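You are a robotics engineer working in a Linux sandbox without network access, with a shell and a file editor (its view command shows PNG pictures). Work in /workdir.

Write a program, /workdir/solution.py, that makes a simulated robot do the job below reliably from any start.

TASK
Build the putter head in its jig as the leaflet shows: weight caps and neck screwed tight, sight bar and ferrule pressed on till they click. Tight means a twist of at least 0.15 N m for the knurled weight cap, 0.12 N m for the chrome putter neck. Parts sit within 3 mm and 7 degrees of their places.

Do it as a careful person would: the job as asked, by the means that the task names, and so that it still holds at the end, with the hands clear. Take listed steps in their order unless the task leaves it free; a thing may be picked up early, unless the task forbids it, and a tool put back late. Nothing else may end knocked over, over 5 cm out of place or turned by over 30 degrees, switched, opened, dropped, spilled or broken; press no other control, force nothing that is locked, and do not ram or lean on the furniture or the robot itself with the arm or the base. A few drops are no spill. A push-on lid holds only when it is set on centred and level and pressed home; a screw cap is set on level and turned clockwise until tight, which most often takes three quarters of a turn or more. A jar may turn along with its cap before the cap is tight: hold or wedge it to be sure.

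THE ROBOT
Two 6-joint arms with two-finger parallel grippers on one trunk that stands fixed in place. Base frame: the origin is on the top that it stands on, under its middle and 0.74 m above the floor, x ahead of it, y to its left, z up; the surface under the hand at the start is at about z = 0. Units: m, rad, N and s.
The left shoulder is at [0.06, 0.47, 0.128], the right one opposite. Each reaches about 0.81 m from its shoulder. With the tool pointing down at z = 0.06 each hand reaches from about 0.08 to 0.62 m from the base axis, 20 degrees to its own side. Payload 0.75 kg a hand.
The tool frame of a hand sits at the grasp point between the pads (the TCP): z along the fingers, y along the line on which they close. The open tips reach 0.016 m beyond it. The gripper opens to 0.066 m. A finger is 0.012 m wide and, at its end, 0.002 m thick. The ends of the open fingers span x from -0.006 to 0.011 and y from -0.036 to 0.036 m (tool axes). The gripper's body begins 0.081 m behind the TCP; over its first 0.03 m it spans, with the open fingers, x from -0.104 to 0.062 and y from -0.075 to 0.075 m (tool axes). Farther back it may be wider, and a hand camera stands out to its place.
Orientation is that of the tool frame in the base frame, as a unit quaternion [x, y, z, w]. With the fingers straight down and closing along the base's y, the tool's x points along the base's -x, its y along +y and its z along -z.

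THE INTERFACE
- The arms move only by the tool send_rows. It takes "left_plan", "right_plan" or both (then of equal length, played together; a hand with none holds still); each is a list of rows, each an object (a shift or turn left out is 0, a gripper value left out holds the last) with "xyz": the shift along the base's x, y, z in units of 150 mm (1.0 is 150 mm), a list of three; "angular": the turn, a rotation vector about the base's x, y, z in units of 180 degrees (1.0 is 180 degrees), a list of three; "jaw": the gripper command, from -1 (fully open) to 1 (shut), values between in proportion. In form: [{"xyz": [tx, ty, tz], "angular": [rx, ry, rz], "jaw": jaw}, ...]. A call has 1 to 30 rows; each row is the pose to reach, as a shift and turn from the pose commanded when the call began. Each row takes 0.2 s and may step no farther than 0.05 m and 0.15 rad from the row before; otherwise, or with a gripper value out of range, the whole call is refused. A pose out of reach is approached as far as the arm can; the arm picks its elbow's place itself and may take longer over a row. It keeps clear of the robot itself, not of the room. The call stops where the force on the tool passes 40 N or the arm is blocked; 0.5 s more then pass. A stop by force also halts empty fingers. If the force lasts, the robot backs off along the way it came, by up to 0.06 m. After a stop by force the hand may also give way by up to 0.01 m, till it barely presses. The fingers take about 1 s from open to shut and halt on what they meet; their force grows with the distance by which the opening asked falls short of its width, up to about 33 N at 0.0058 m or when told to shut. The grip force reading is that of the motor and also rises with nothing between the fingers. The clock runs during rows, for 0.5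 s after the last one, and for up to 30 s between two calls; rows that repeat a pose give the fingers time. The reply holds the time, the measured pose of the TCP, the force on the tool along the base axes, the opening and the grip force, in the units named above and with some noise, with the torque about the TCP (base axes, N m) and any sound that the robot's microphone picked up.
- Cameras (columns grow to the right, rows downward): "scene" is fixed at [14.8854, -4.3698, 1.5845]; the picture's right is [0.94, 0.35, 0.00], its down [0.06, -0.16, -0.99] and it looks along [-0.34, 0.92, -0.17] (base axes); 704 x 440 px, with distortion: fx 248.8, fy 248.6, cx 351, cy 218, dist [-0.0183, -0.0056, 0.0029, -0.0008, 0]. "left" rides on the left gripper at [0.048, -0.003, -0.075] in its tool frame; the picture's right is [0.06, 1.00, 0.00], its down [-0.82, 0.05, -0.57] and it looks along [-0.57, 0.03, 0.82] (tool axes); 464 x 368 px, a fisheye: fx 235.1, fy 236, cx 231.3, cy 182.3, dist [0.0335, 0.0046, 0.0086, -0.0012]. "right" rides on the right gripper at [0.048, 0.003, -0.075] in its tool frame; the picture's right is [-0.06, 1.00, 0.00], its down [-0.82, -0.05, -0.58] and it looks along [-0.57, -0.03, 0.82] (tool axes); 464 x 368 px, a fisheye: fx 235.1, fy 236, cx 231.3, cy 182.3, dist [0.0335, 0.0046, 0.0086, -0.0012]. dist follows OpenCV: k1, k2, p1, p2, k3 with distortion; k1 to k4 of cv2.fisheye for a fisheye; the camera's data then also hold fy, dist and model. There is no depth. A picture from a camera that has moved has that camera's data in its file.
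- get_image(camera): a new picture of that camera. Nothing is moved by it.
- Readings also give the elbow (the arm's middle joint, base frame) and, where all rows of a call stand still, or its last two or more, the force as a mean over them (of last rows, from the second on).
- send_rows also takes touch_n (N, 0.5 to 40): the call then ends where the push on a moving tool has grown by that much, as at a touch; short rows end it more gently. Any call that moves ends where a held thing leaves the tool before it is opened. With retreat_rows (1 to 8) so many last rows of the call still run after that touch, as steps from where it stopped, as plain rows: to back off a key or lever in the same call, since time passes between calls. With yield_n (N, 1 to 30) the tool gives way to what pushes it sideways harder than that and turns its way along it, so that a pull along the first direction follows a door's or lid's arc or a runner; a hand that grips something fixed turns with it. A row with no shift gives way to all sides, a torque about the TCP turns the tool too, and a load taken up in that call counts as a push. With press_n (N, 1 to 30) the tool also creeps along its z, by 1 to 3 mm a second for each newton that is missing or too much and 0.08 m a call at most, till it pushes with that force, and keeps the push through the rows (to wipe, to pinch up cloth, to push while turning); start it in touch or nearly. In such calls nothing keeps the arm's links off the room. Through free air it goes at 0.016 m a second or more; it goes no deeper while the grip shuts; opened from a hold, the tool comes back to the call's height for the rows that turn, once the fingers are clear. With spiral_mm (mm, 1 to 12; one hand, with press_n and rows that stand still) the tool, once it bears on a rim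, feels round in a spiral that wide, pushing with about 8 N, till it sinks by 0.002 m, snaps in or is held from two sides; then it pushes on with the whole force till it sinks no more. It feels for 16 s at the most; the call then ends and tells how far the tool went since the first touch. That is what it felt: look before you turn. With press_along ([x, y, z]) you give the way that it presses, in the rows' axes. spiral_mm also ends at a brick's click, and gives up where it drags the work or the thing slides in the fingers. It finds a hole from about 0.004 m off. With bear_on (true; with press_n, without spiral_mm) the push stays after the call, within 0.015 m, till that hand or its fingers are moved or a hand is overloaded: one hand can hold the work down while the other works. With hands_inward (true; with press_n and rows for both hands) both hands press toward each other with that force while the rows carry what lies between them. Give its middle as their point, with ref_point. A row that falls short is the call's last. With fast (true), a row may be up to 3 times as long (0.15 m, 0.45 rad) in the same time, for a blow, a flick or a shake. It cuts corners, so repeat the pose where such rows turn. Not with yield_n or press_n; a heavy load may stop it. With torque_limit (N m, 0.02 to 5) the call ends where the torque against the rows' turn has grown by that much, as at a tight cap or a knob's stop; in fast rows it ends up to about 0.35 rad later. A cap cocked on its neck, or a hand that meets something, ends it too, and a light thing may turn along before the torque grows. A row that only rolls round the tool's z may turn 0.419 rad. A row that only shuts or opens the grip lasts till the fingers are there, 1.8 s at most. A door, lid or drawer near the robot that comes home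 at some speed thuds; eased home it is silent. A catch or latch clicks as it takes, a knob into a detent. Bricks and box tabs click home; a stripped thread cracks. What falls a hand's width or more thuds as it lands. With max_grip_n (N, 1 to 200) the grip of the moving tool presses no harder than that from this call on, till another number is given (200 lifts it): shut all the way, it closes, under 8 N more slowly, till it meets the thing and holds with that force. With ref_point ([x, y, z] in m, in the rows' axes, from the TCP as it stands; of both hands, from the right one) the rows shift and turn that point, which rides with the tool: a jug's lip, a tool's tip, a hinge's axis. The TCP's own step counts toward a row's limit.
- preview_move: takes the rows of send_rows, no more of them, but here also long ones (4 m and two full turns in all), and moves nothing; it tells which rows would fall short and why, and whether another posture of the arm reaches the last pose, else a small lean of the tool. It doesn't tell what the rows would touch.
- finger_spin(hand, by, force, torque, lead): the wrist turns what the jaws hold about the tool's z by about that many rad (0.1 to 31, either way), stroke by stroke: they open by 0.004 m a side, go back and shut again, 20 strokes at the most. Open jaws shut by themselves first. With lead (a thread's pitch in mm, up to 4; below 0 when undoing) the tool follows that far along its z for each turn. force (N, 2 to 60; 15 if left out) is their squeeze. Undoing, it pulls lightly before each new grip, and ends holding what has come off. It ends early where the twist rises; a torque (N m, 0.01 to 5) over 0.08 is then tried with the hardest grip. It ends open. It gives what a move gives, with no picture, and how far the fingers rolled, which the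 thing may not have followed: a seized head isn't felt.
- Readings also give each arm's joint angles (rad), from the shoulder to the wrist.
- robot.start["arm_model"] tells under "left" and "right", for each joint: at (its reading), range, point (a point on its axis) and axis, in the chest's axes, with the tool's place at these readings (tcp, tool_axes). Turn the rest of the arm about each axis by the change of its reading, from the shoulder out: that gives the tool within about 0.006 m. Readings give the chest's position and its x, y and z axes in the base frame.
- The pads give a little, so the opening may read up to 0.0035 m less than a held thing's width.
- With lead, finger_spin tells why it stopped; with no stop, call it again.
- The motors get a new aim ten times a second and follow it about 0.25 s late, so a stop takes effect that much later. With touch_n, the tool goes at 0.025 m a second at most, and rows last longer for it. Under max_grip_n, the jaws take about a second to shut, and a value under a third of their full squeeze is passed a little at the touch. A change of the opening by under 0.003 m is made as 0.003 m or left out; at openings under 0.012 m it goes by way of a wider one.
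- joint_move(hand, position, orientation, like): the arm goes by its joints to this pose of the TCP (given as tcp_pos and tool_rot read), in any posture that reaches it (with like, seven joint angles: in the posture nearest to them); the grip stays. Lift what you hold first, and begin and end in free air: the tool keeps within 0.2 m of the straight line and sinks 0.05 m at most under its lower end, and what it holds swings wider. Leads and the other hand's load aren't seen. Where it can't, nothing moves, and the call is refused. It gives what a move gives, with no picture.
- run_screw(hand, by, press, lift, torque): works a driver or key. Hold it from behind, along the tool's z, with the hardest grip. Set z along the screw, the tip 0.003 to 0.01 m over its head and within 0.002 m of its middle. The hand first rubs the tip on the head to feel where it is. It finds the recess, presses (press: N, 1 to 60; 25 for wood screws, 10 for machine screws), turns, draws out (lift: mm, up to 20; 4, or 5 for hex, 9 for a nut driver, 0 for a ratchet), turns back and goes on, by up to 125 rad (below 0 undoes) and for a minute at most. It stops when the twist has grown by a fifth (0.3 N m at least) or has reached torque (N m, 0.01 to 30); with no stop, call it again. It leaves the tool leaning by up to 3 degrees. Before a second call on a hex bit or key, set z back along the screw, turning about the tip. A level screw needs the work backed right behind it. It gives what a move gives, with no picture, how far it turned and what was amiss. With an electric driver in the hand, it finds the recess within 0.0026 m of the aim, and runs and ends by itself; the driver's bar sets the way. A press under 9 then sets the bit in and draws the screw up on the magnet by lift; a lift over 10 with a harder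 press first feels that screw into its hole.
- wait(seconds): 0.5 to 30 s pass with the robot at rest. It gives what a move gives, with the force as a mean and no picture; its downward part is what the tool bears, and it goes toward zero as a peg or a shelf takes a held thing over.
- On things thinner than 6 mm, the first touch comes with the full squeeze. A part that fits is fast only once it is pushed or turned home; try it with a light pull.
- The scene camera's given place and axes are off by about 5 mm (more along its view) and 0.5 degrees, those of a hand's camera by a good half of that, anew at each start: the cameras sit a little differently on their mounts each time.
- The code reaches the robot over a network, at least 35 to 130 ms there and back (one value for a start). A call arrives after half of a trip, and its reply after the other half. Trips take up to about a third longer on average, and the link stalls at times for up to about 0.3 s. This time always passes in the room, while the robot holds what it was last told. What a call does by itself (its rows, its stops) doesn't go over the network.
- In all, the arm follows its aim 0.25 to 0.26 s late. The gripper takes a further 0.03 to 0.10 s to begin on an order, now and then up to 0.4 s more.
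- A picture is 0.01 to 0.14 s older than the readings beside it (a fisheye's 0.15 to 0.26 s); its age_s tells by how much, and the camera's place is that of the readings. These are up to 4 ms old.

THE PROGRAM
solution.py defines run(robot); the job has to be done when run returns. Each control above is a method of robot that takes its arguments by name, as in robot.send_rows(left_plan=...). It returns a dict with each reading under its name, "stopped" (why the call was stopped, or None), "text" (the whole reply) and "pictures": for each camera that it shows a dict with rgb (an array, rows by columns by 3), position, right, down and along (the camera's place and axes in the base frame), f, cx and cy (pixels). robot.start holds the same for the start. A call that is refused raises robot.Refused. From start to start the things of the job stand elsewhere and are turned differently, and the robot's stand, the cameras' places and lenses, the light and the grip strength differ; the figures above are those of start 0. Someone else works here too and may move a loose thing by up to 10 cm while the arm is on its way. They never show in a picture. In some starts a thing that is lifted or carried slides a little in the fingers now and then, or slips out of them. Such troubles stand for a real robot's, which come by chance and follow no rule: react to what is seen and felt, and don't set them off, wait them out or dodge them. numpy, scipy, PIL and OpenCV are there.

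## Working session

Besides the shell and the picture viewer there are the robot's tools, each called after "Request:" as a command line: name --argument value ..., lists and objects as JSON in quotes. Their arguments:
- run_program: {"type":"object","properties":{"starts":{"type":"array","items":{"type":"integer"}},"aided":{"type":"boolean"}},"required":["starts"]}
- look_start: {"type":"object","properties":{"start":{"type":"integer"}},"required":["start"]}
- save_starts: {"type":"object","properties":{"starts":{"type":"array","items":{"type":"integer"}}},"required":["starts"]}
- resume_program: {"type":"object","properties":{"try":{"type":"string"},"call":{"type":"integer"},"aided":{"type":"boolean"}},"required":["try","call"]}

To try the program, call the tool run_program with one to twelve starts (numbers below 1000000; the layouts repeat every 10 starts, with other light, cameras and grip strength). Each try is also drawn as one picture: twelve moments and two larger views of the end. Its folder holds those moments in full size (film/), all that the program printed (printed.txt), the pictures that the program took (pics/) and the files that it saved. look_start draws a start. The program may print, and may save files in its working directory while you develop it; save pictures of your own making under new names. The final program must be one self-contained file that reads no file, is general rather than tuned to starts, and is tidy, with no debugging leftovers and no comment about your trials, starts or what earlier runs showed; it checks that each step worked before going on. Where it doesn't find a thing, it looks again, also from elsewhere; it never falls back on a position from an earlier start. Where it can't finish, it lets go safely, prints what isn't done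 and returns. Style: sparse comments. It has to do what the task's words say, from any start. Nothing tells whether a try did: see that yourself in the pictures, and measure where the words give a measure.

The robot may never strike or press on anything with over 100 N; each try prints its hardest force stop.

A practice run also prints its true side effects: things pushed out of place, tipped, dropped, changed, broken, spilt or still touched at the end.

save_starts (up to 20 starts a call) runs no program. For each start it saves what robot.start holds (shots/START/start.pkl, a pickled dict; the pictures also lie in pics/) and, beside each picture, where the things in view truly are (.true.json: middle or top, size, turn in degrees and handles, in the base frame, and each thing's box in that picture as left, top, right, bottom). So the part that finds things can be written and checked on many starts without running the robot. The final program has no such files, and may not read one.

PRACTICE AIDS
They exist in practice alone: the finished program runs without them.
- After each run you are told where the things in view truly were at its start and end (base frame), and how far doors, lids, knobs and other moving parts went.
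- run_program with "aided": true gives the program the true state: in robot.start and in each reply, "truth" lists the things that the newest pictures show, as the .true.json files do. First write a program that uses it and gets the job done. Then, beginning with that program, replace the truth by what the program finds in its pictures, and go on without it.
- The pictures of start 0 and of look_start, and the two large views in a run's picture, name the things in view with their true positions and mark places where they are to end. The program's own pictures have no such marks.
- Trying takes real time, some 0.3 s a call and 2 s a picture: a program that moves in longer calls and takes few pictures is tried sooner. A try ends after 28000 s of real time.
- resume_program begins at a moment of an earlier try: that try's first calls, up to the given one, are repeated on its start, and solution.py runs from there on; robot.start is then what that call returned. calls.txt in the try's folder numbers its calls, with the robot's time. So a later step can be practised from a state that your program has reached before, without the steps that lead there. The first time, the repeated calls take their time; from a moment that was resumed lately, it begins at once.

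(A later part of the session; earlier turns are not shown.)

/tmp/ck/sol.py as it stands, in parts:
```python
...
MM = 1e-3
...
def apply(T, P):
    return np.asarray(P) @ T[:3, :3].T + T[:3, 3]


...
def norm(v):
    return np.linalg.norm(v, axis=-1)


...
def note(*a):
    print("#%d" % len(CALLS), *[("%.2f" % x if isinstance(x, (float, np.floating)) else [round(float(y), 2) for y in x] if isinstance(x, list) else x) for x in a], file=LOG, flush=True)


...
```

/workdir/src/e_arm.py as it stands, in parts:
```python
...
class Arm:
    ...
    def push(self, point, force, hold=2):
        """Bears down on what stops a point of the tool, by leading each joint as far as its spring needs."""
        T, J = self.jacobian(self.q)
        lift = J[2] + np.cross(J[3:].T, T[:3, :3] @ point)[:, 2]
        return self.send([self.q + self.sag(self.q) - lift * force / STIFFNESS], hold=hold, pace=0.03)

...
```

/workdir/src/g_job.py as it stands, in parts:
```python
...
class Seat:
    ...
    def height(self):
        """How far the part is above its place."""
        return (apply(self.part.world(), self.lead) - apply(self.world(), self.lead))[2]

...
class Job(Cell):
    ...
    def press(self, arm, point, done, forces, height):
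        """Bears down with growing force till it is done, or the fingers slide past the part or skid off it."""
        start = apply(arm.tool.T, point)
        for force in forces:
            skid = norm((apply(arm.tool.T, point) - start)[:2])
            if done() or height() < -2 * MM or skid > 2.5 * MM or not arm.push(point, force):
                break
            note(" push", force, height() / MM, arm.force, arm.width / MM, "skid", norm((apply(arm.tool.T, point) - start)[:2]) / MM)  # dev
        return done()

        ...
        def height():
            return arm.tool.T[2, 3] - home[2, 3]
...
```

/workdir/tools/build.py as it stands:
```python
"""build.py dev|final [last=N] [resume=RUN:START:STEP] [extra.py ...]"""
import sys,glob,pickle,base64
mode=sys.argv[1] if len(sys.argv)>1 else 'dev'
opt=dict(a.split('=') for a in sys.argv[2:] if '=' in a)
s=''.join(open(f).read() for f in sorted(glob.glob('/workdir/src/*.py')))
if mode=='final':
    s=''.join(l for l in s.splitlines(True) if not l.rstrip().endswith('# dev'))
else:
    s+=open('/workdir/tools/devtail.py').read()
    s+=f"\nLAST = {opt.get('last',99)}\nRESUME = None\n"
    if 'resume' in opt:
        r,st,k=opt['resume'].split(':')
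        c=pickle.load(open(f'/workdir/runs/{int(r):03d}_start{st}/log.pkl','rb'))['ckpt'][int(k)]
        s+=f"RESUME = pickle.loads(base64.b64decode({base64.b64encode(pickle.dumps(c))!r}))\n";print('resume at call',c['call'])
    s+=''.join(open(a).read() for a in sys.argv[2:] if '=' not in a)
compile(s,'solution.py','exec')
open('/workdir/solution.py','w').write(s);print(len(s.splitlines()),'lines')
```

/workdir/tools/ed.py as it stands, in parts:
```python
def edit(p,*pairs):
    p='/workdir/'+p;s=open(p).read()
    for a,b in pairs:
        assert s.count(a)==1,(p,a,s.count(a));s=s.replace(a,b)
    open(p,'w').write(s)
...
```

```bash
cd /workdir && cat > /tmp/e.py <<'EOF'
import sys; sys.path.insert(0,'tools')
from ed import *
edit('src/g_job.py',
('''        """Bears down with growing force till it is done, or the fingers slide past the part or skid off it."""
        start = apply(arm.tool.T, point)
        for force in forces:
            skid = norm((apply(arm.tool.T, point) - start)[:2])
            if done() or height() < -2 * MM or skid > 2.5 * MM or not arm.push(point, force):
                break
            note(" push", force, height() / MM, arm.force, arm.width / MM, "skid", norm((apply(arm.tool.T, point) - start)[:2]) / MM)  # dev
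''','''        """Bears down with growing force till it is done or the fingers slide past the part."""
        for force in forces:
            if done() or height() < -2 * MM or not arm.push(point, force):
                break
            note(" push", force, height() / MM, arm.force, arm.width / MM)  # dev
'''))
EOF
python3 /tmp/e.py && cat src/c_see.py src/d_find.py
```

```text
# ---------------------------------------------------------------- pictures

def camera_pose(pic):
    return pose(pic["position"], orthogonal(np.c_[pic["right"], pic["down"], pic["along"]]))


class View:
    """A picture, with its camera as a body."""

    def __init__(self, pic, camera):
        self.camera = camera
        self.rgb = pic["rgb"].astype(np.float32)
        self.size = np.array(self.rgb.shape[1::-1])
        self.f = np.array([pic["f"], pic.get("fy", pic["f"])])
        self.c = np.array([pic["cx"], pic["cy"]])
        self.dist = np.array(pic.get("dist", np.zeros(5)), float)
        self.fisheye = pic.get("model") == "fisheye"
        r, g, b = self.rgb[::3, ::3].reshape(-1, 3).T
        green = (g > 1.15 * r) & (g > 1.05 * b) & (g > 50)
        self.gain = np.ones(3)
        if green.sum() > 200:
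            seen = np.array([np.median(c[green]) for c in (r, g, b)]) / TABLE
            self.gain = seen[1] * (seen / seen[1]) ** 0.5

    def bent(self, angle):
        k, a2 = self.dist, angle * angle
        return angle * (1 + a2 * (k[0] + a2 * (k[1] + a2 * (k[2] + a2 * k[3]))))

    def distorted(self, xy):
        k1, k2, p1, p2, k3 = self.dist
        x, y = xy[..., 0], xy[..., 1]
        r2 = np.minimum(x * x + y * y, 4.0)
        radial = 1 + r2 * (k1 + r2 * (k2 + r2 * k3))
        return np.stack([x * radial + 2 * p1 * x * y + p2 * (r2 + 2 * x * x),
                         y * radial + p1 * (r2 + 2 * y * y) + 2 * p2 * x * y], -1)

    def project(self, P):
        Q = apply(inv(self.camera.world()), P)
        if self.fisheye:
            r = norm(Q[..., :2]) + 1e-12
            xy = Q[..., :2] * (self.bent(np.minimum(np.arctan2(r, Q[..., 2]), 1.7)) / r)[..., None]
        else:
            xy = self.distorted(Q[..., :2] / np.maximum(Q[..., 2:], 1e-3))
        return xy * self.f + self.c

    def rays(self, uv):
        xy = (uv - self.c) / self.f
        if self.fisheye:
            r = norm(xy) + 1e-12
            angle = r.copy()
            for _ in range(6):
                angle *= r / self.bent(angle)
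            d = np.c_[xy * (np.sin(angle) / r)[:, None], np.cos(angle)]
        else:
            plain = xy.copy()
            for _ in range(6):
                plain += xy - self.distorted(plain)
            d = unit(np.c_[plain, np.ones(len(xy))])
        return d @ self.camera.world()[:3, :3].T

    def eye(self):
        return self.camera.world()[:3, 3]

    def inside(self, uv, margin=5):
        ok = ((uv > margin) & (uv < self.size - 1 - margin)).all(-1)
        return ok & (norm(uv - self.c) < 1.12 * self.f[0] - margin) if self.fisheye else ok

    def sample(self, uv, image=None):
        image = self.rgb if image is None else image
        return cv2.remap(image, uv.astype(np.float32), None, cv2.INTER_LINEAR, borderMode=cv2.BORDER_REPLICATE)

    def predict(self, bodies, uv):
        _, colour, facing, owner = cast(bodies, self.eye(), self.rays(uv))
        return colour * (SIDE_SHADE + (1 - SIDE_SHADE) * np.maximum(facing, 0))[:, None], owner


SIDE_SHADE = 0.68
TAPS = np.arange(-3.75, 4, 0.5)
WINDOW = np.exp(-0.5 * (TAPS / 2.0) ** 2)
WINDOW /= WINDOW.sum()
ANY_STEP = np.tanh(TAPS / 0.9) * WINDOW / np.sqrt(np.tanh(TAPS / 0.9) ** 2 @ WINDOW)


class Edges:
    """Points on the visible edges of some bodies, each with the colours expected across it."""

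    def __init__(self, view, scene, bodies, spacing=3.0, most=450):
        self.view, self.bodies = view, bodies
        eye = view.eye()
        found = [self.points(body, scene, eye, spacing, most) for body in bodies]
        self.which = np.concatenate([np.full(len(f[0]), k) for k, f in enumerate(found)])
        self.local, self.along = (np.concatenate([f[i] for f in found]) for i in range(2))
        uv, self.normal = self.pixels()
        taps = (uv[:, None] + TAPS[:, None] * self.normal[:, None]).reshape(-1, 2)
        colours, owner = view.predict(scene, taps)
        colours, owner = colours.reshape(-1, len(TAPS), 3), owner.reshape(-1, len(TAPS))
        mid = len(TAPS) // 2
        keep = norm(colours[:, mid] - colours[:, mid - 1]) > 8
        keep &= ~np.isin(owner, [k for k, b in enumerate(scene) if b.name in VAGUE]).any(1)
        self.shiny = (colours[:, mid - 2:mid + 2, 0] < 0).any(1)
        self.colours = gaussian_filter1d(np.where(colours < 0, GREY, colours), 1.6, axis=1, mode="nearest")
        for name in ("which", "local", "along", "normal", "colours", "shiny"):
            setattr(self, name, getattr(self, name)[keep])

    def points(self, body, scene, eye, spacing, most):
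        T = body.world()
        lines = [s.edges(apply(inv(T), eye)) for s in body.solids]
        a, b = np.vstack([l[0] for l in lines]), np.vstack([l[1] for l in lines])
        marks = np.linspace(0, 1, 5)[:, None, None]
        length = norm(np.diff(self.view.project(apply(T, a + marks * (b - a))), axis=0)).sum(0)
        ends = np.cumsum(length)
        run = np.arange(spacing / 2, ends[-1], spacing)
        line = np.searchsorted(ends, run)
        local = b[line] + (a - b)[line] * ((ends[line] - run) / length[line])[:, None]
        P = apply(T, local)
        keep = np.flatnonzero(self.view.inside(self.view.project(P)))
        to = P[keep] - eye
        keep = keep[cast(scene, eye, unit(to))[0] > norm(to) - 0.3 * MM]
        if len(keep) > most:
            keep = keep[np.linspace(0, len(keep) - 1, most).astype(int)]
        return local[keep], unit(b - a)[line[keep]]

    def world(self, local=None):
        local = self.local if local is None else local
        P = np.empty_like(local)
        for k, body in enumerate(self.bodies):
            P[self.which == k] = apply(body.world(), local[self.which == k])
        return P

    def pixels(self):
        uv = self.view.project(self.world())
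        t = unit(self.view.project(self.world(self.local + 1e-5 * self.along)) - uv)
        return uv, np.c_[-t[:, 1], t[:, 0]]

    def match(self, reach):
        """How well each edge's colours fit the picture at each shift along its normal."""
        self.uv, _ = self.pixels()
        self.shifts = np.arange(-reach, reach + 0.25, 0.5)
        offsets = np.arange(TAPS[0] - reach, TAPS[-1] + reach + 0.25, 0.5)
        seen = self.view.sample(self.uv[:, None] + offsets[:, None] * self.normal[:, None])
        seen = np.lib.stride_tricks.sliding_window_view(seen, len(TAPS), axis=1)
        want = np.minimum(self.colours * self.view.gain, 252).transpose(0, 2, 1)
        want_mean, seen_mean = want @ WINDOW, seen @ WINDOW
        want = want - want_mean[..., None]
        want_power = (want ** 2 @ WINDOW).sum(-1)[:, None] + 1.0
        seen_power = ((seen ** 2) @ WINDOW - seen_mean ** 2).sum(-1)
        common = np.maximum(np.einsum("nsck,nck->ns", seen, want * WINDOW), 0)
        self.shape = common ** 2 / (want_power * (seen_power + 12.0))
        strength = np.log(np.maximum(common / want_power, 1e-3))
        tone = np.log(seen_mean + 25) - np.log(want_mean + 25)[:, None]
        bright = tone.mean(-1)
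        hue = norm(tone - bright[..., None])
        odd = (strength / 1.1) ** 2 + (bright / np.where(bright < 0, 0.55, 0.35)) ** 2 + (hue / 0.25) ** 2
        self.score = self.shape ** 2 * np.exp(-0.5 * odd)
        self.weight = np.minimum(1.0, 0.25 + np.sqrt(want_power[:, 0]) / 40)
        wild = self.shiny | np.array([b.name in GLOSSY for b in self.bodies])[self.which]
        self.shape[wild] = ((seen[wild] @ ANY_STEP) ** 2).sum(-1) / (seen_power[wild] + 40.0)
        self.score[wild], self.weight[wild] = 0.8 * self.shape[wild] ** 2, 0.7

    def peaks(self, expected, spread):
        """The shift of the best match near the expected one, and its score."""
        rows = np.arange(len(self.score))
        inner = self.score[:, 1:-1]
        top = (inner >= self.score[:, :-2]) & (inner >= self.score[:, 2:])
        near = np.exp(-0.5 * ((self.shifts[1:-1] - expected[:, None]) / spread) ** 2)
        j = (inner * top * near).argmax(1) + 1
        lo, mid, hi = (self.shape[rows, j + k] for k in (-1, 0, 1))
        fine = np.clip(0.5 * (hi - lo) / np.maximum(2 * mid - lo - hi, 1e-6), -1, 1)
        return self.shifts[j] + 0.5 * fine, self.score[rows, j] * top[rows, j - 1]

    def riding(self, mover):
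        """For each edge: 1 where it moves with the mover, -1 where the camera does, else 0."""
        return (np.array([b.rides_on(mover) for b in self.bodies], float) - self.view.camera.rides_on(mover))[self.which]

    def slopes(self, mover):
        """Pixels along each normal for a nudge of the mover, in its parent's axes."""
        P = self.world()
        uv = self.view.project(P)
        g = np.stack([((self.view.project(P + 1e-6 * e) - uv) * self.normal).sum(1) for e in np.eye(3)], 1) / 1e-6
        axes = np.eye(3) if mover.parent is None else mover.parent.world()[:3, :3]
        return np.c_[g @ axes, np.cross(P - mover.world()[:3, 3], g) @ axes] * self.riding(mover)[:, None]

    def shown(self):
        """How well the picture shows each edge in its place."""
        self.match(2)
        shift, score = self.peaks(np.zeros(len(self.uv)), 1.0)
        return np.minimum(1, score / 0.4) * np.exp(-0.5 * (shift / 0.9) ** 2)


def sigma(x=0, y=0, z=0, rx=0, ry=0, rz=0):
    """The covariance of a nudge, from deviations in mm and degrees."""
    return np.diag((np.array([x * MM, y * MM, z * MM, rx * DEG, ry * DEG, rz * DEG]) + 1e-6) ** 2)


class Match:
    """A body's fitted pose, the share of edges that agree with it, and the covariance left."""

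    def __init__(self, T, share, spread):
        self.T, self.share, self.spread = T, share, spread


def fit(view, scene, bodies, mover, spread, start=None, reaches=(4, 2, 2)):
    """The pose of the mover, near its present one, at which the bodies' edges best match the picture."""
    home, stiffness = mover.T, np.linalg.inv(spread)
    mover.T = home if start is None else start
    for reach in reaches:
        edges = Edges(view, scene, bodies, 3.0 if reach < 4 else 4.0)
        if len(edges.local) < 5:
            mover.T = home
            return Match(home, 0.0, spread)
        edges.match(reach + 1)
        J, drift, x = edges.slopes(mover), gap(mover.T, home), np.zeros(6)
        for width in np.geomspace(reach, max(0.6, reach / 5), 7):
            shift, score = edges.peaks(J @ x, 1.5 * width)
            w = edges.weight * score / (1 + ((shift - J @ x) / width) ** 2) ** 2 / max(0.7, width) ** 2
            left = np.linalg.inv((J.T * w) @ J + stiffness)
            x = left @ (J.T @ (w * shift) - stiffness @ drift)
        mover.T = nudged(mover.T, x)
    match, mover.T = Match(mover.T, edges.shown() @ edges.weight / (edges.weight.sum() + 3), left), home
    return match


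def slide_search(view, scene, bodies, mover, nudges, keep=1):
    """The poses of the mover, out of the given nudges, at which the bodies' edges best meet the picture."""
    edges = Edges(view, scene, bodies, 4.0, 160)
    if len(edges.local) < 5:
        return []
    want = np.log(np.minimum(edges.colours[:, [2, -3]] * view.gain, 252) + 25)
    step = want[:, 1] - want[:, 0]
    image = np.log(cv2.GaussianBlur(view.rgb, (0, 0), 1.2) + 25)
    axes = np.eye(3) if mover.parent is None else mover.parent.world()[:3, :3]
    P, pivot, sign = edges.world(), mover.world()[:3, 3], edges.riding(mover)[:, None]
    scores = []
    for chunk in np.array_split(nudges, len(nudges) // 400 + 1):
        turn, shift = rot(chunk[:, 3:] @ axes.T), chunk[:, :3] @ axes.T
        ahead = (P - pivot) @ turn.transpose(0, 2, 1) + pivot + shift[:, None]
        back = (P - pivot - shift[:, None]) @ turn + pivot
        uv = view.project(np.where(sign > 0, ahead, np.where(sign < 0, back, P)))
        a, b = (view.sample(uv + s * edges.normal, image) for s in (-2.5, 2.5))
        contrast = np.clip(((b - a) * step).sum(-1) / ((step ** 2).sum(-1) + 0.02), 0, 1)
        wrong = ((a - want[:, 0]) ** 2 + (b - want[:, 1]) ** 2).sum(-1)
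        score = np.where(edges.shiny, 0.5 * np.minimum(1, norm(b - a) / 0.4), contrast * np.exp(-wrong))
        scores.append((score * view.inside(uv, 2)).sum(1))
    scores, best = np.concatenate(scores), []
    for _ in range(keep):
        k = scores.argmax()
        best.append(nudged(mover.T, nudges[k]))
        scores[(np.abs(nudges - nudges[k]) <= 0.16 * np.ptp(nudges, axis=0)).all(1)] = -1
    return best


def best_fit(view, scene, bodies, mover, spread, nudges, reaches=(4, 2, 2), loyalty=0.08):
    """The fit from the mover's present pose, unless one from among the nudges is clearly better."""
    near = fit(view, scene, bodies, mover, spread, None, reaches)
    far = [fit(view, scene, bodies, mover, spread, T, reaches) for T in slide_search(view, scene, bodies, mover, nudges, 2)]
    return max([near] + far, key=lambda m: m.share + loyalty * (m is near))


def grid(x=0, y=0, z=0, rx=0, ry=0, rz=0):
    """All nudges from spans (half width, step) in mm and degrees."""
    spans = [np.arange(-s[0], s[0] + 1e-6, s[1]) if s else np.zeros(1) for s in (x, y, z, rx, ry, rz)]
    return np.stack(np.meshgrid(*spans), -1).reshape(-1, 6) * [MM, MM, MM, DEG, DEG, DEG]


# ---------------------------------------------------------------- finding things anywhere

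def tones(rgb):
    """Brightness and two hues, scaled so that 1 is a telling difference."""
    r, g, b = np.moveaxis(np.log(np.asarray(rgb, np.float32) + 20), -1, 0)
    return np.stack([(r + g + b) / 3 / 0.4, (r - g) / 0.16, (b - g) / 0.2], -1)


def alike(a, b):
    return np.exp(-0.5 * ((a - b) ** 2).sum(-1)).astype(np.float32)


class Plan:
    """A picture redrawn as seen from straight above, true to scale at one height."""

    def __init__(self, view, hiders, centre, half, step, z=0.0, known=None):
        self.view, self.step, self.z = view, step, z
        self.corner = np.asarray(centre[:2]) - half
        n = np.round(2 * np.broadcast_to(half, 2) / step).astype(int)
        x, y = np.meshgrid(self.corner[0] + step * np.arange(n[0]), self.corner[1] + step * np.arange(n[1]))
        P = np.stack([x, y, np.full_like(x, z)], -1)
        uv = view.project(P)
        ahead = unit(P - view.eye()) @ view.camera.world()[:3, 2]
        self.seen = view.inside(uv, 2) & (ahead > (0.2 if view.fisheye else 0.5))
        self.seen[self.seen] = cast(hiders, view.eye(), unit(P[self.seen] - view.eye()))[3] < 0
        blur = max(0.5, 0.4 * step * view.f[0] / max(view.eye()[2] - z, 0.05))
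        self.tones = tones(view.sample(uv, cv2.GaussianBlur(view.rgb, (0, 0), blur)) / view.gain)
        self.odd = self.seen.astype(np.float32)
        if known:
            expected = view.predict(known, uv[self.seen])[0]
            self.odd[self.seen] = (1 - alike(self.tones[self.seen], tones(np.abs(expected)))) * (expected[:, 0] > 0)
            self.odd = cv2.morphologyEx(self.odd, cv2.MORPH_OPEN, np.ones((3, 3)))

    def like(self, colour):
        return self.odd if colour == MIRROR else alike(self.tones, tones(colour)) * (0.2 * self.seen + 0.8 * self.odd)

    def green(self):
        bright, red, blue = np.moveaxis(self.tones - tones(TABLE), -1, 0)
        return self.seen & (np.abs(red) < 1.2) & (np.abs(blue) < 1.2) & (np.abs(bright) < 1.5)

    def pick(self, image, P):
        uv = ((P[..., :2] - self.corner) / self.step).astype(np.float32)
        return cv2.remap(image.astype(np.float32), uv, None, cv2.INTER_LINEAR)


def stencil(bodies, step, least):
    """Masks by colour of some bodies seen from above, about the first one's origin; None is their surround."""
    origin = bodies[0].world()[:3, 3] * [1, 1, 0]
    reach = max(norm(apply(b.world(), b.corners)[:, :2] - origin[:2]).max() for b in bodies)
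    rim = max(2, round(0.15 * reach / step))
    n = int(reach / step) + rim + 1
    x, y = np.meshgrid(*2 * [np.arange(-n, n + 1) * step])
    _, colour, _, owner = cast(bodies, origin + 3 * UP, unit(np.c_[x.ravel(), y.ravel(), np.full(x.size, -3.0)]))
    body = (owner >= 0).reshape(x.shape)
    masks = {None: (cv2.dilate(body.astype(np.uint8), np.ones((2 * rim + 1,) * 2)) > 0) & ~body}
    for c in np.unique(colour[owner >= 0], axis=0):
        mask = (colour == c).all(1).reshape(x.shape) & body
        if mask.sum() > least * body.sum():
            masks[tuple(c)] = mask
    return {c: m.astype(np.float32) / m.sum() ** 0.5 for c, m in masks.items()}


def sightings(plan, bodies, turns, count, least=0.015):
    """The likeliest poses of the first body, turned about the vertical and slid from where it is."""
    masks = stencil(bodies, plan.step, least)
    maps = {c: plan.like(c) for c in masks if c}
    main = max(maps, key=lambda c: masks[c].sum())
    maps[None] = (plan.seen * (1 - np.clip(2 * maps[main], 0, 1))).astype(np.float32)
    size = len(masks[None])
    scores = []
    for turn in turns:
        M = cv2.getRotationMatrix2D((size // 2, size // 2), -turn / DEG, 1)
        shares = {c: cv2.filter2D(maps[c] + np.float32(0.1) * ~plan.seen, -1, cv2.warpAffine(m, M, m.shape), borderType=0) / m.sum()
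                  for c, m in masks.items()}
        scores.append(sum(masks[c].sum() * np.log(np.maximum(share, 0) + 0.1) for c, share in shares.items()))
    scores, home, found = np.array(scores), bodies[0].world(), []
    for _ in range(count):
        k, row, col = np.unravel_index(scores.argmax(), scores.shape)
        found.append(pose(np.r_[plan.corner + plan.step * np.array([col, row]), home[2, 3]], rot(UP * turns[k]) @ home[:3, :3]))
        near = size // 5 + 1
        scores[np.abs(wrap(turns - turns[k])) < 0.6, max(0, row - near):row + near, max(0, col - near):col + near] = -np.inf
    return found


def leaflet_pose(plans, work):
    """Where a tent of the leaflet's size, facing the work, best covers the paper seen on the green table."""
    maps = []
    for plan in plans:
        green = cv2.morphologyEx(plan.green().astype(np.uint8), cv2.MORPH_OPEN, np.ones((5, 5)))
        if green.sum() < 500:
            continue
        table = cv2.fillConvexPoly(np.zeros_like(green), cv2.convexHull(cv2.findNonZero(green)), 1)
        bright, red, blue = np.moveaxis(plan.tones - tones((190, 186, 175)), -1, 0)
        paper = plan.seen & (table > 0) & (bright > -1.8) & (np.abs(red) < 0.9) & (np.abs(blue) < 0.9)
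        maps.append((plan, cv2.GaussianBlur(paper - 1.5 * plan.green(), (0, 0), 1.5)))

    def scores(places, n):
        u, v = (a.ravel() for a in np.meshgrid((np.arange(2 * n) + 0.5) / n - 1, (np.arange(n) + 0.5) / n))
        P = np.vstack([np.c_[0.21 * u, s * 0.097 * (1 - v), 0 * v] for s in (1, -1)]
                      + [np.c_[0 * u + s * 0.21, 0.097 * u * (1 - v), 0 * v] for s in (1, -1)])
        P += np.outer(np.tile(v, 4), [0, 0.045, 0.265])
        area = np.vstack([np.outer(0 * u + 0.42, [0, s * 0.265, 0.097 - s * 0.045]) for s in (1, -1)]
                         + [np.outer(0.194 * (1 - v), [s * 0.265, 0, 0]) for s in (1, -1)]) / len(u)
        turn = rot(UP * places[:, 2:]).transpose(0, 2, 1)
        P, area = P @ turn + np.c_[places[:, :2], 0 * places[:, 0]][:, None], area @ turn
        total = 0
        for plan, image in maps:
            to = P - plan.view.eye()
            ground = plan.view.eye() + to * (plan.view.eye()[2] / np.maximum(-to[..., 2:], 1e-3))
            total = total + (plan.pick(image, ground) * np.maximum(-(area * to).sum(-1), 0) / norm(to) ** 3).sum(1)
        return total

    if not maps:
        raise Failed("the table isn't seen")
    best = np.array([0.35, 0.0, 0.0])
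    for n, spans in ((4, ((400, 25), (550, 50), (90, 10))), (8, ((40, 8), (64, 16), (10, 2.5))), (14, ((9, 3), (16, 4), (3, 1)))):
        places = best + grid(x=spans[0], y=spans[1], rz=spans[2])[:, [0, 1, 5]]
        behind = np.sin(places[:, 2]) * (work[0] - places[:, 0]) < np.cos(places[:, 2]) * (work[1] - places[:, 1])
        places[behind, 2] += np.pi
        score = np.concatenate([scores(chunk, n) for chunk in np.array_split(places, len(places) // 500 + 1)])
        best = places[score.argmax()]
    return flat(best[0], best[1], 0, best[2])


def new_edges(view, scene, body):
    """The share of a body's edges that the picture shows where the scene without it has none."""
    edges = Edges(view, scene + [body], [body])
    if len(edges.local) < 5:
        return 0.0
    shown = edges.shown()
    a, b, c = (view.predict(scene, edges.uv + s * edges.normal)[0] for s in (-2.5, 0, 2.5))
    old = (norm(a - c) > 8) | (norm(a - b) > 8) | (b[:, 0] < 0)
    return (edges.weight * ~old) @ shown / (edges.weight @ np.where(old, 0.3, 1) + 3)


def new_colours(view, scene, body):
    """The share of a body's pixels that look more like it than like the scene without it; less if more such lie round it."""
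    uv = view.project(apply(body.world(), body.corners))
    pad = 0.25 * np.ptp(uv, axis=0).mean()
    uv = np.stack(np.meshgrid(*np.linspace(uv.min(0) - pad, uv.max(0) + pad, 48).T), -1).reshape(-1, 2)
    (colour, owner), (behind, other) = view.predict([body] + scene, uv), view.predict(scene, uv)
    mine = view.inside(uv, 1) & (owner == 0) & (colour[:, 0] >= 0)
    if mine.sum() < 20:
        return 0.0
    colour[~mine] = np.median(colour[mine], axis=0)
    seen = tones(view.sample(uv[None])[0] / view.gain)
    absent = np.where(behind[:, 0] < 0, 0.5, norm(seen - tones(np.abs(behind))))
    there = norm((seen - tones(colour)) * [0.5 if body.name in GLOSSY else 1, 1, 1])
    like = 1 / (1 + np.exp(2 * (np.minimum(there, 4.5) + 0.5 - np.minimum(absent, 4.5))))
    around = view.inside(uv, 1) & (owner != 0) & ~np.isin(other, [k for k, b in enumerate(scene) if b.name in VAGUE])
    return like[mine].mean() / (1 + (like[around] > 0.6).sum() / (owner == 0).sum())


def wrong_way_round(view, cap):
    """Whether a cap shows its dark hole where its smooth top should be, or the reverse."""
    sight = unit(apply(inv(cap.world()), view.eye()))[2]
    a = np.arange(16) * np.pi / 8
    P = np.array([np.c_[r * np.cos(a), r * np.sin(a), 0 * a + CAP_TOP * (sight > 0)] for r in (0.7, 1.5, 2.2, 6.5, 8)]) * MM
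    bright = view.sample(view.project(apply(cap.world(), P))).mean(-1)
    return abs(sight) > 0.3 and (np.percentile(bright[:3], 25) < 0.65 * np.percentile(bright[3:], 25)) == (sight > 0)


def gaps_under(part, things):
    """Points on the part's underside, from its middle, and their heights above what lies beneath."""
    P, middle = apply(part.world(), part.corners), part.middle()
    xy = np.stack(np.meshgrid(*np.linspace(P.min(0), P.max(0), 24).T[:2]), -1).reshape(-1, 2)
    up = unit(np.c_[xy - middle[:2], np.full(len(xy), 3.0)])
    depth, _, _, owner = cast([part], middle - 3 * UP, up)
    P = (up * depth[:, None] - 3 * UP)[owner == 0]
    return P, cast(things, middle + 3 * UP, unit(P - 3 * UP))[0] - norm(P - 3 * UP)


def beds(part, things, eye):
    """Where along the line of sight the part can rest: level, and tilted by what lies under it, if that is uneven."""
    def move(dz, a=0.0, b=0.0):
        middle, turn = part.middle(), rot([np.arctan(b), -np.arctan(a), 0])
        part.T = pose(middle + (middle - eye) * dz / (middle - eye)[2] - turn @ middle, turn) @ part.T
        return part.T

    for _ in range(2):
        P, gaps = gaps_under(part, things)
        level = move(-np.median(gaps - P[:, 2]) - P[:, 2].min())
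    P, gaps = gaps_under(part, things)
    if np.ptp(gaps - P[:, 2]) < MM:
        return [level]
    for _ in range(2):
        P, gaps = gaps_under(part, things)
        move(*linprog([1, 0, 0], -np.c_[np.ones(len(P)), P[:, :2]], gaps, bounds=[(None, None)] + 2 * [(-0.4, 0.4)]).x)
    return [level, part.T]
```

```bash
cd /workdir && python3 tools/build.py dev && cat tools/stats.py tools/dig.py tools/x_drop.py
```

```text
2222 lines
"""stats.py RUN [RUN..]: shares and swings by part"""
import sys,re,glob,collections,numpy as np
L=collections.defaultdict(list);H=collections.defaultdict(list);S=collections.defaultdict(list);P=collections.defaultdict(list);T=collections.Counter();RB=[];TW=collections.defaultdict(list)
for f in sum((sorted(glob.glob(f'/workdir/runs/{int(r):03d}_start*/notes.txt')) for r in sys.argv[1:]),[]):
    k=0;swing=0;name=None;bad=False;pr=0
    for l in list(open(f))+['#0 === STEP 99 end']:
        if '=== STEP' in l:
            if name and not bad: S[name].append(abs(swing));P[name].append(pr)
            name=l.split(None,4)[4].strip();k=0;swing=0;bad=False;pr=0
        if 'TROUBLE' in l: bad=True;T[f.split('/')[-2][1:]+' '+l.split(None,2)[2].strip()[:80]]+=1
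        if 'PROBE' in l: pr+=1
        if 'rolled back' in l: RB.append([float(x) for x in re.search(r'\[(.*?)\]',l)[1].split()])
        if 'TIGHT' in l: TW[name].append(float(l.split()[2]))
        if bad: continue
        m=re.match(r'#\d+ locate (\D+) ([\d.]+) \[',l)
        if m: L[name,min(k,2)].append(float(m[2]));k+=1
        m=re.match(r'#\d+ hold (\D+) ([\d.]+) \[(.*?)\]',l)
        if m: H[name].append(float(m[2]));swing+=float(m[3].split()[5])
q=lambda a:'%.2f/%.2f/%.2f'%tuple(np.percentile(a,[0,10,50])) if len(a) else '-'
for n in S: print(f'{n:12s} locate',*[q(L[n,k]) for k in range(3)],'hold',q(H[n]),'swing max %.1f'%max(S[n]),'probes',np.bincount(P[n]))
if RB: print('rolled back z',np.percentile(np.array(RB)[:,2],[0,10,50,100]))
for n in TW: print(n,'tight',np.percentile(TW[n],[0,10,50,100]))
for t,c in T.items(): print(c,t)
"""dig.py RUN:START [step ...]: digest of drops and troubles"""
import sys,re,glob
r,s=sys.argv[1].split(':');steps=[int(a) for a in sys.argv[2:]]
step=-1;n=0;last=''
for l in open(glob.glob(f'/workdir/runs/{int(r):03d}_start{s}/notes.txt')[0]):
    l=l.rstrip()
    m=re.search(r'=== STEP (\d+)',l)
    if m: step=int(m[1]);n=0
    if steps and step not in steps: continue
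    body=l.split(' ',1)[-1]
    if m: print(l)
    elif body.startswith('DROP'): print(' '.join(l.split()[:3]))
    elif body.startswith('find'): last=l.split()[0]+' find '+re.sub(r'^find \D+','',body);last=re.sub(r' \(-?[\d.]+ -?[\d.]+ -?[\d.]+ y-?[\d.]+',' (',last)
    elif 'truth find' in l: print(last,re.sub(r'.*true \[','[',l.replace('est-true [','err ')).replace('  ',' '))
    elif body.startswith('plan'):
        t=re.search(r'(\(.*?\)) (\w+) lean (\S+) w (\S+) (\w+) \((\S+) (\S+) .*?\) \((\S+) (\S+)',body)
        if t[5]=='False': print(l.split()[0],'plan',t[1],t[2],'lean',t[3],'w',t[4],'to',t[8],t[9])
    elif body.startswith('TROUBLE') and 'purpose' not in l:
        n+=1
        if n<=5: print(l.split()[0],'T',re.sub(r'.*?(Lost|Failed|Refused)',r'\1',l)[:90])
    elif 'STEP FAILED' in l or 'Error' in l: print(l[:120])

# dev test: drop each part once on its way, then let the normal code recover
BUDGET, SKIP = 2600, True
RNG, DROPPED = [], set()
TUMBLE, ONLY = 0.65, None
real_enter, real_screw, real_find = Job.enter, Job.screw, Cell.find


def enter(job, arm, seat):
    part = arm.held
    if not RNG:
        RNG.append(np.random.default_rng(int(abs(job.robot.start["left_tcp_pos"][0] * 1e4 + job.robot.start["right_tcp_pos"][1] * 1e6))))
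    rng = RNG[0]
    if part in DROPPED or part is job.kit.insert or ONLY and part.name not in ONLY:
        return real_enter(job, arm, seat)
    DROPPED.add(part)
    goal = raised(seat.world(), seat.entry + 0.02) @ inv(part.T)
    path = job.route(arm, arm.angles(arm.reachable(goal)))
    path = path[:rng.integers(2, len(path) + 1)]
    if rng.random() < TUMBLE and part.name not in ("frame", "crown plate"):
        arm.follow(path)
        for _ in range(30):
            a = rng.random() * 2 * np.pi
            axis = part.world()[:3, 0 if part is job.kit.damper else 1] * np.sign(a - np.pi) if part.name not in ROUND else np.array([np.cos(a), np.sin(a), 0])
            T = pose(arm.tool.T[:3, 3] + UP * 0.004 * _, rot(axis * rng.uniform(55, 70) * DEG) @ arm.tool.T[:3, :3])
            q = arm.angles(T)
            if q is not None and q[4] > 0.3 and abs(q[5]) < 2.8 and arm.room(q, WIDEST, job.obstacles(part)).min() > 0.012:
                job.travel(arm, T)
                break
        note("DROP tumbled", part.name, show(part.world()))
        arm.open(min(WIDEST, arm.width + 0.012))
        job.robot.wait(seconds=1)
    else:
        arm.follow(path[:-1])
        note("DROP plain", part.name, show(part.world()))
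        w = min(WIDEST, arm.width + 0.008)
        arm.held = None
        arm.follow(path[-1:], opening=w)
    raise Lost("dropped on purpose")


Job.enter = enter
```

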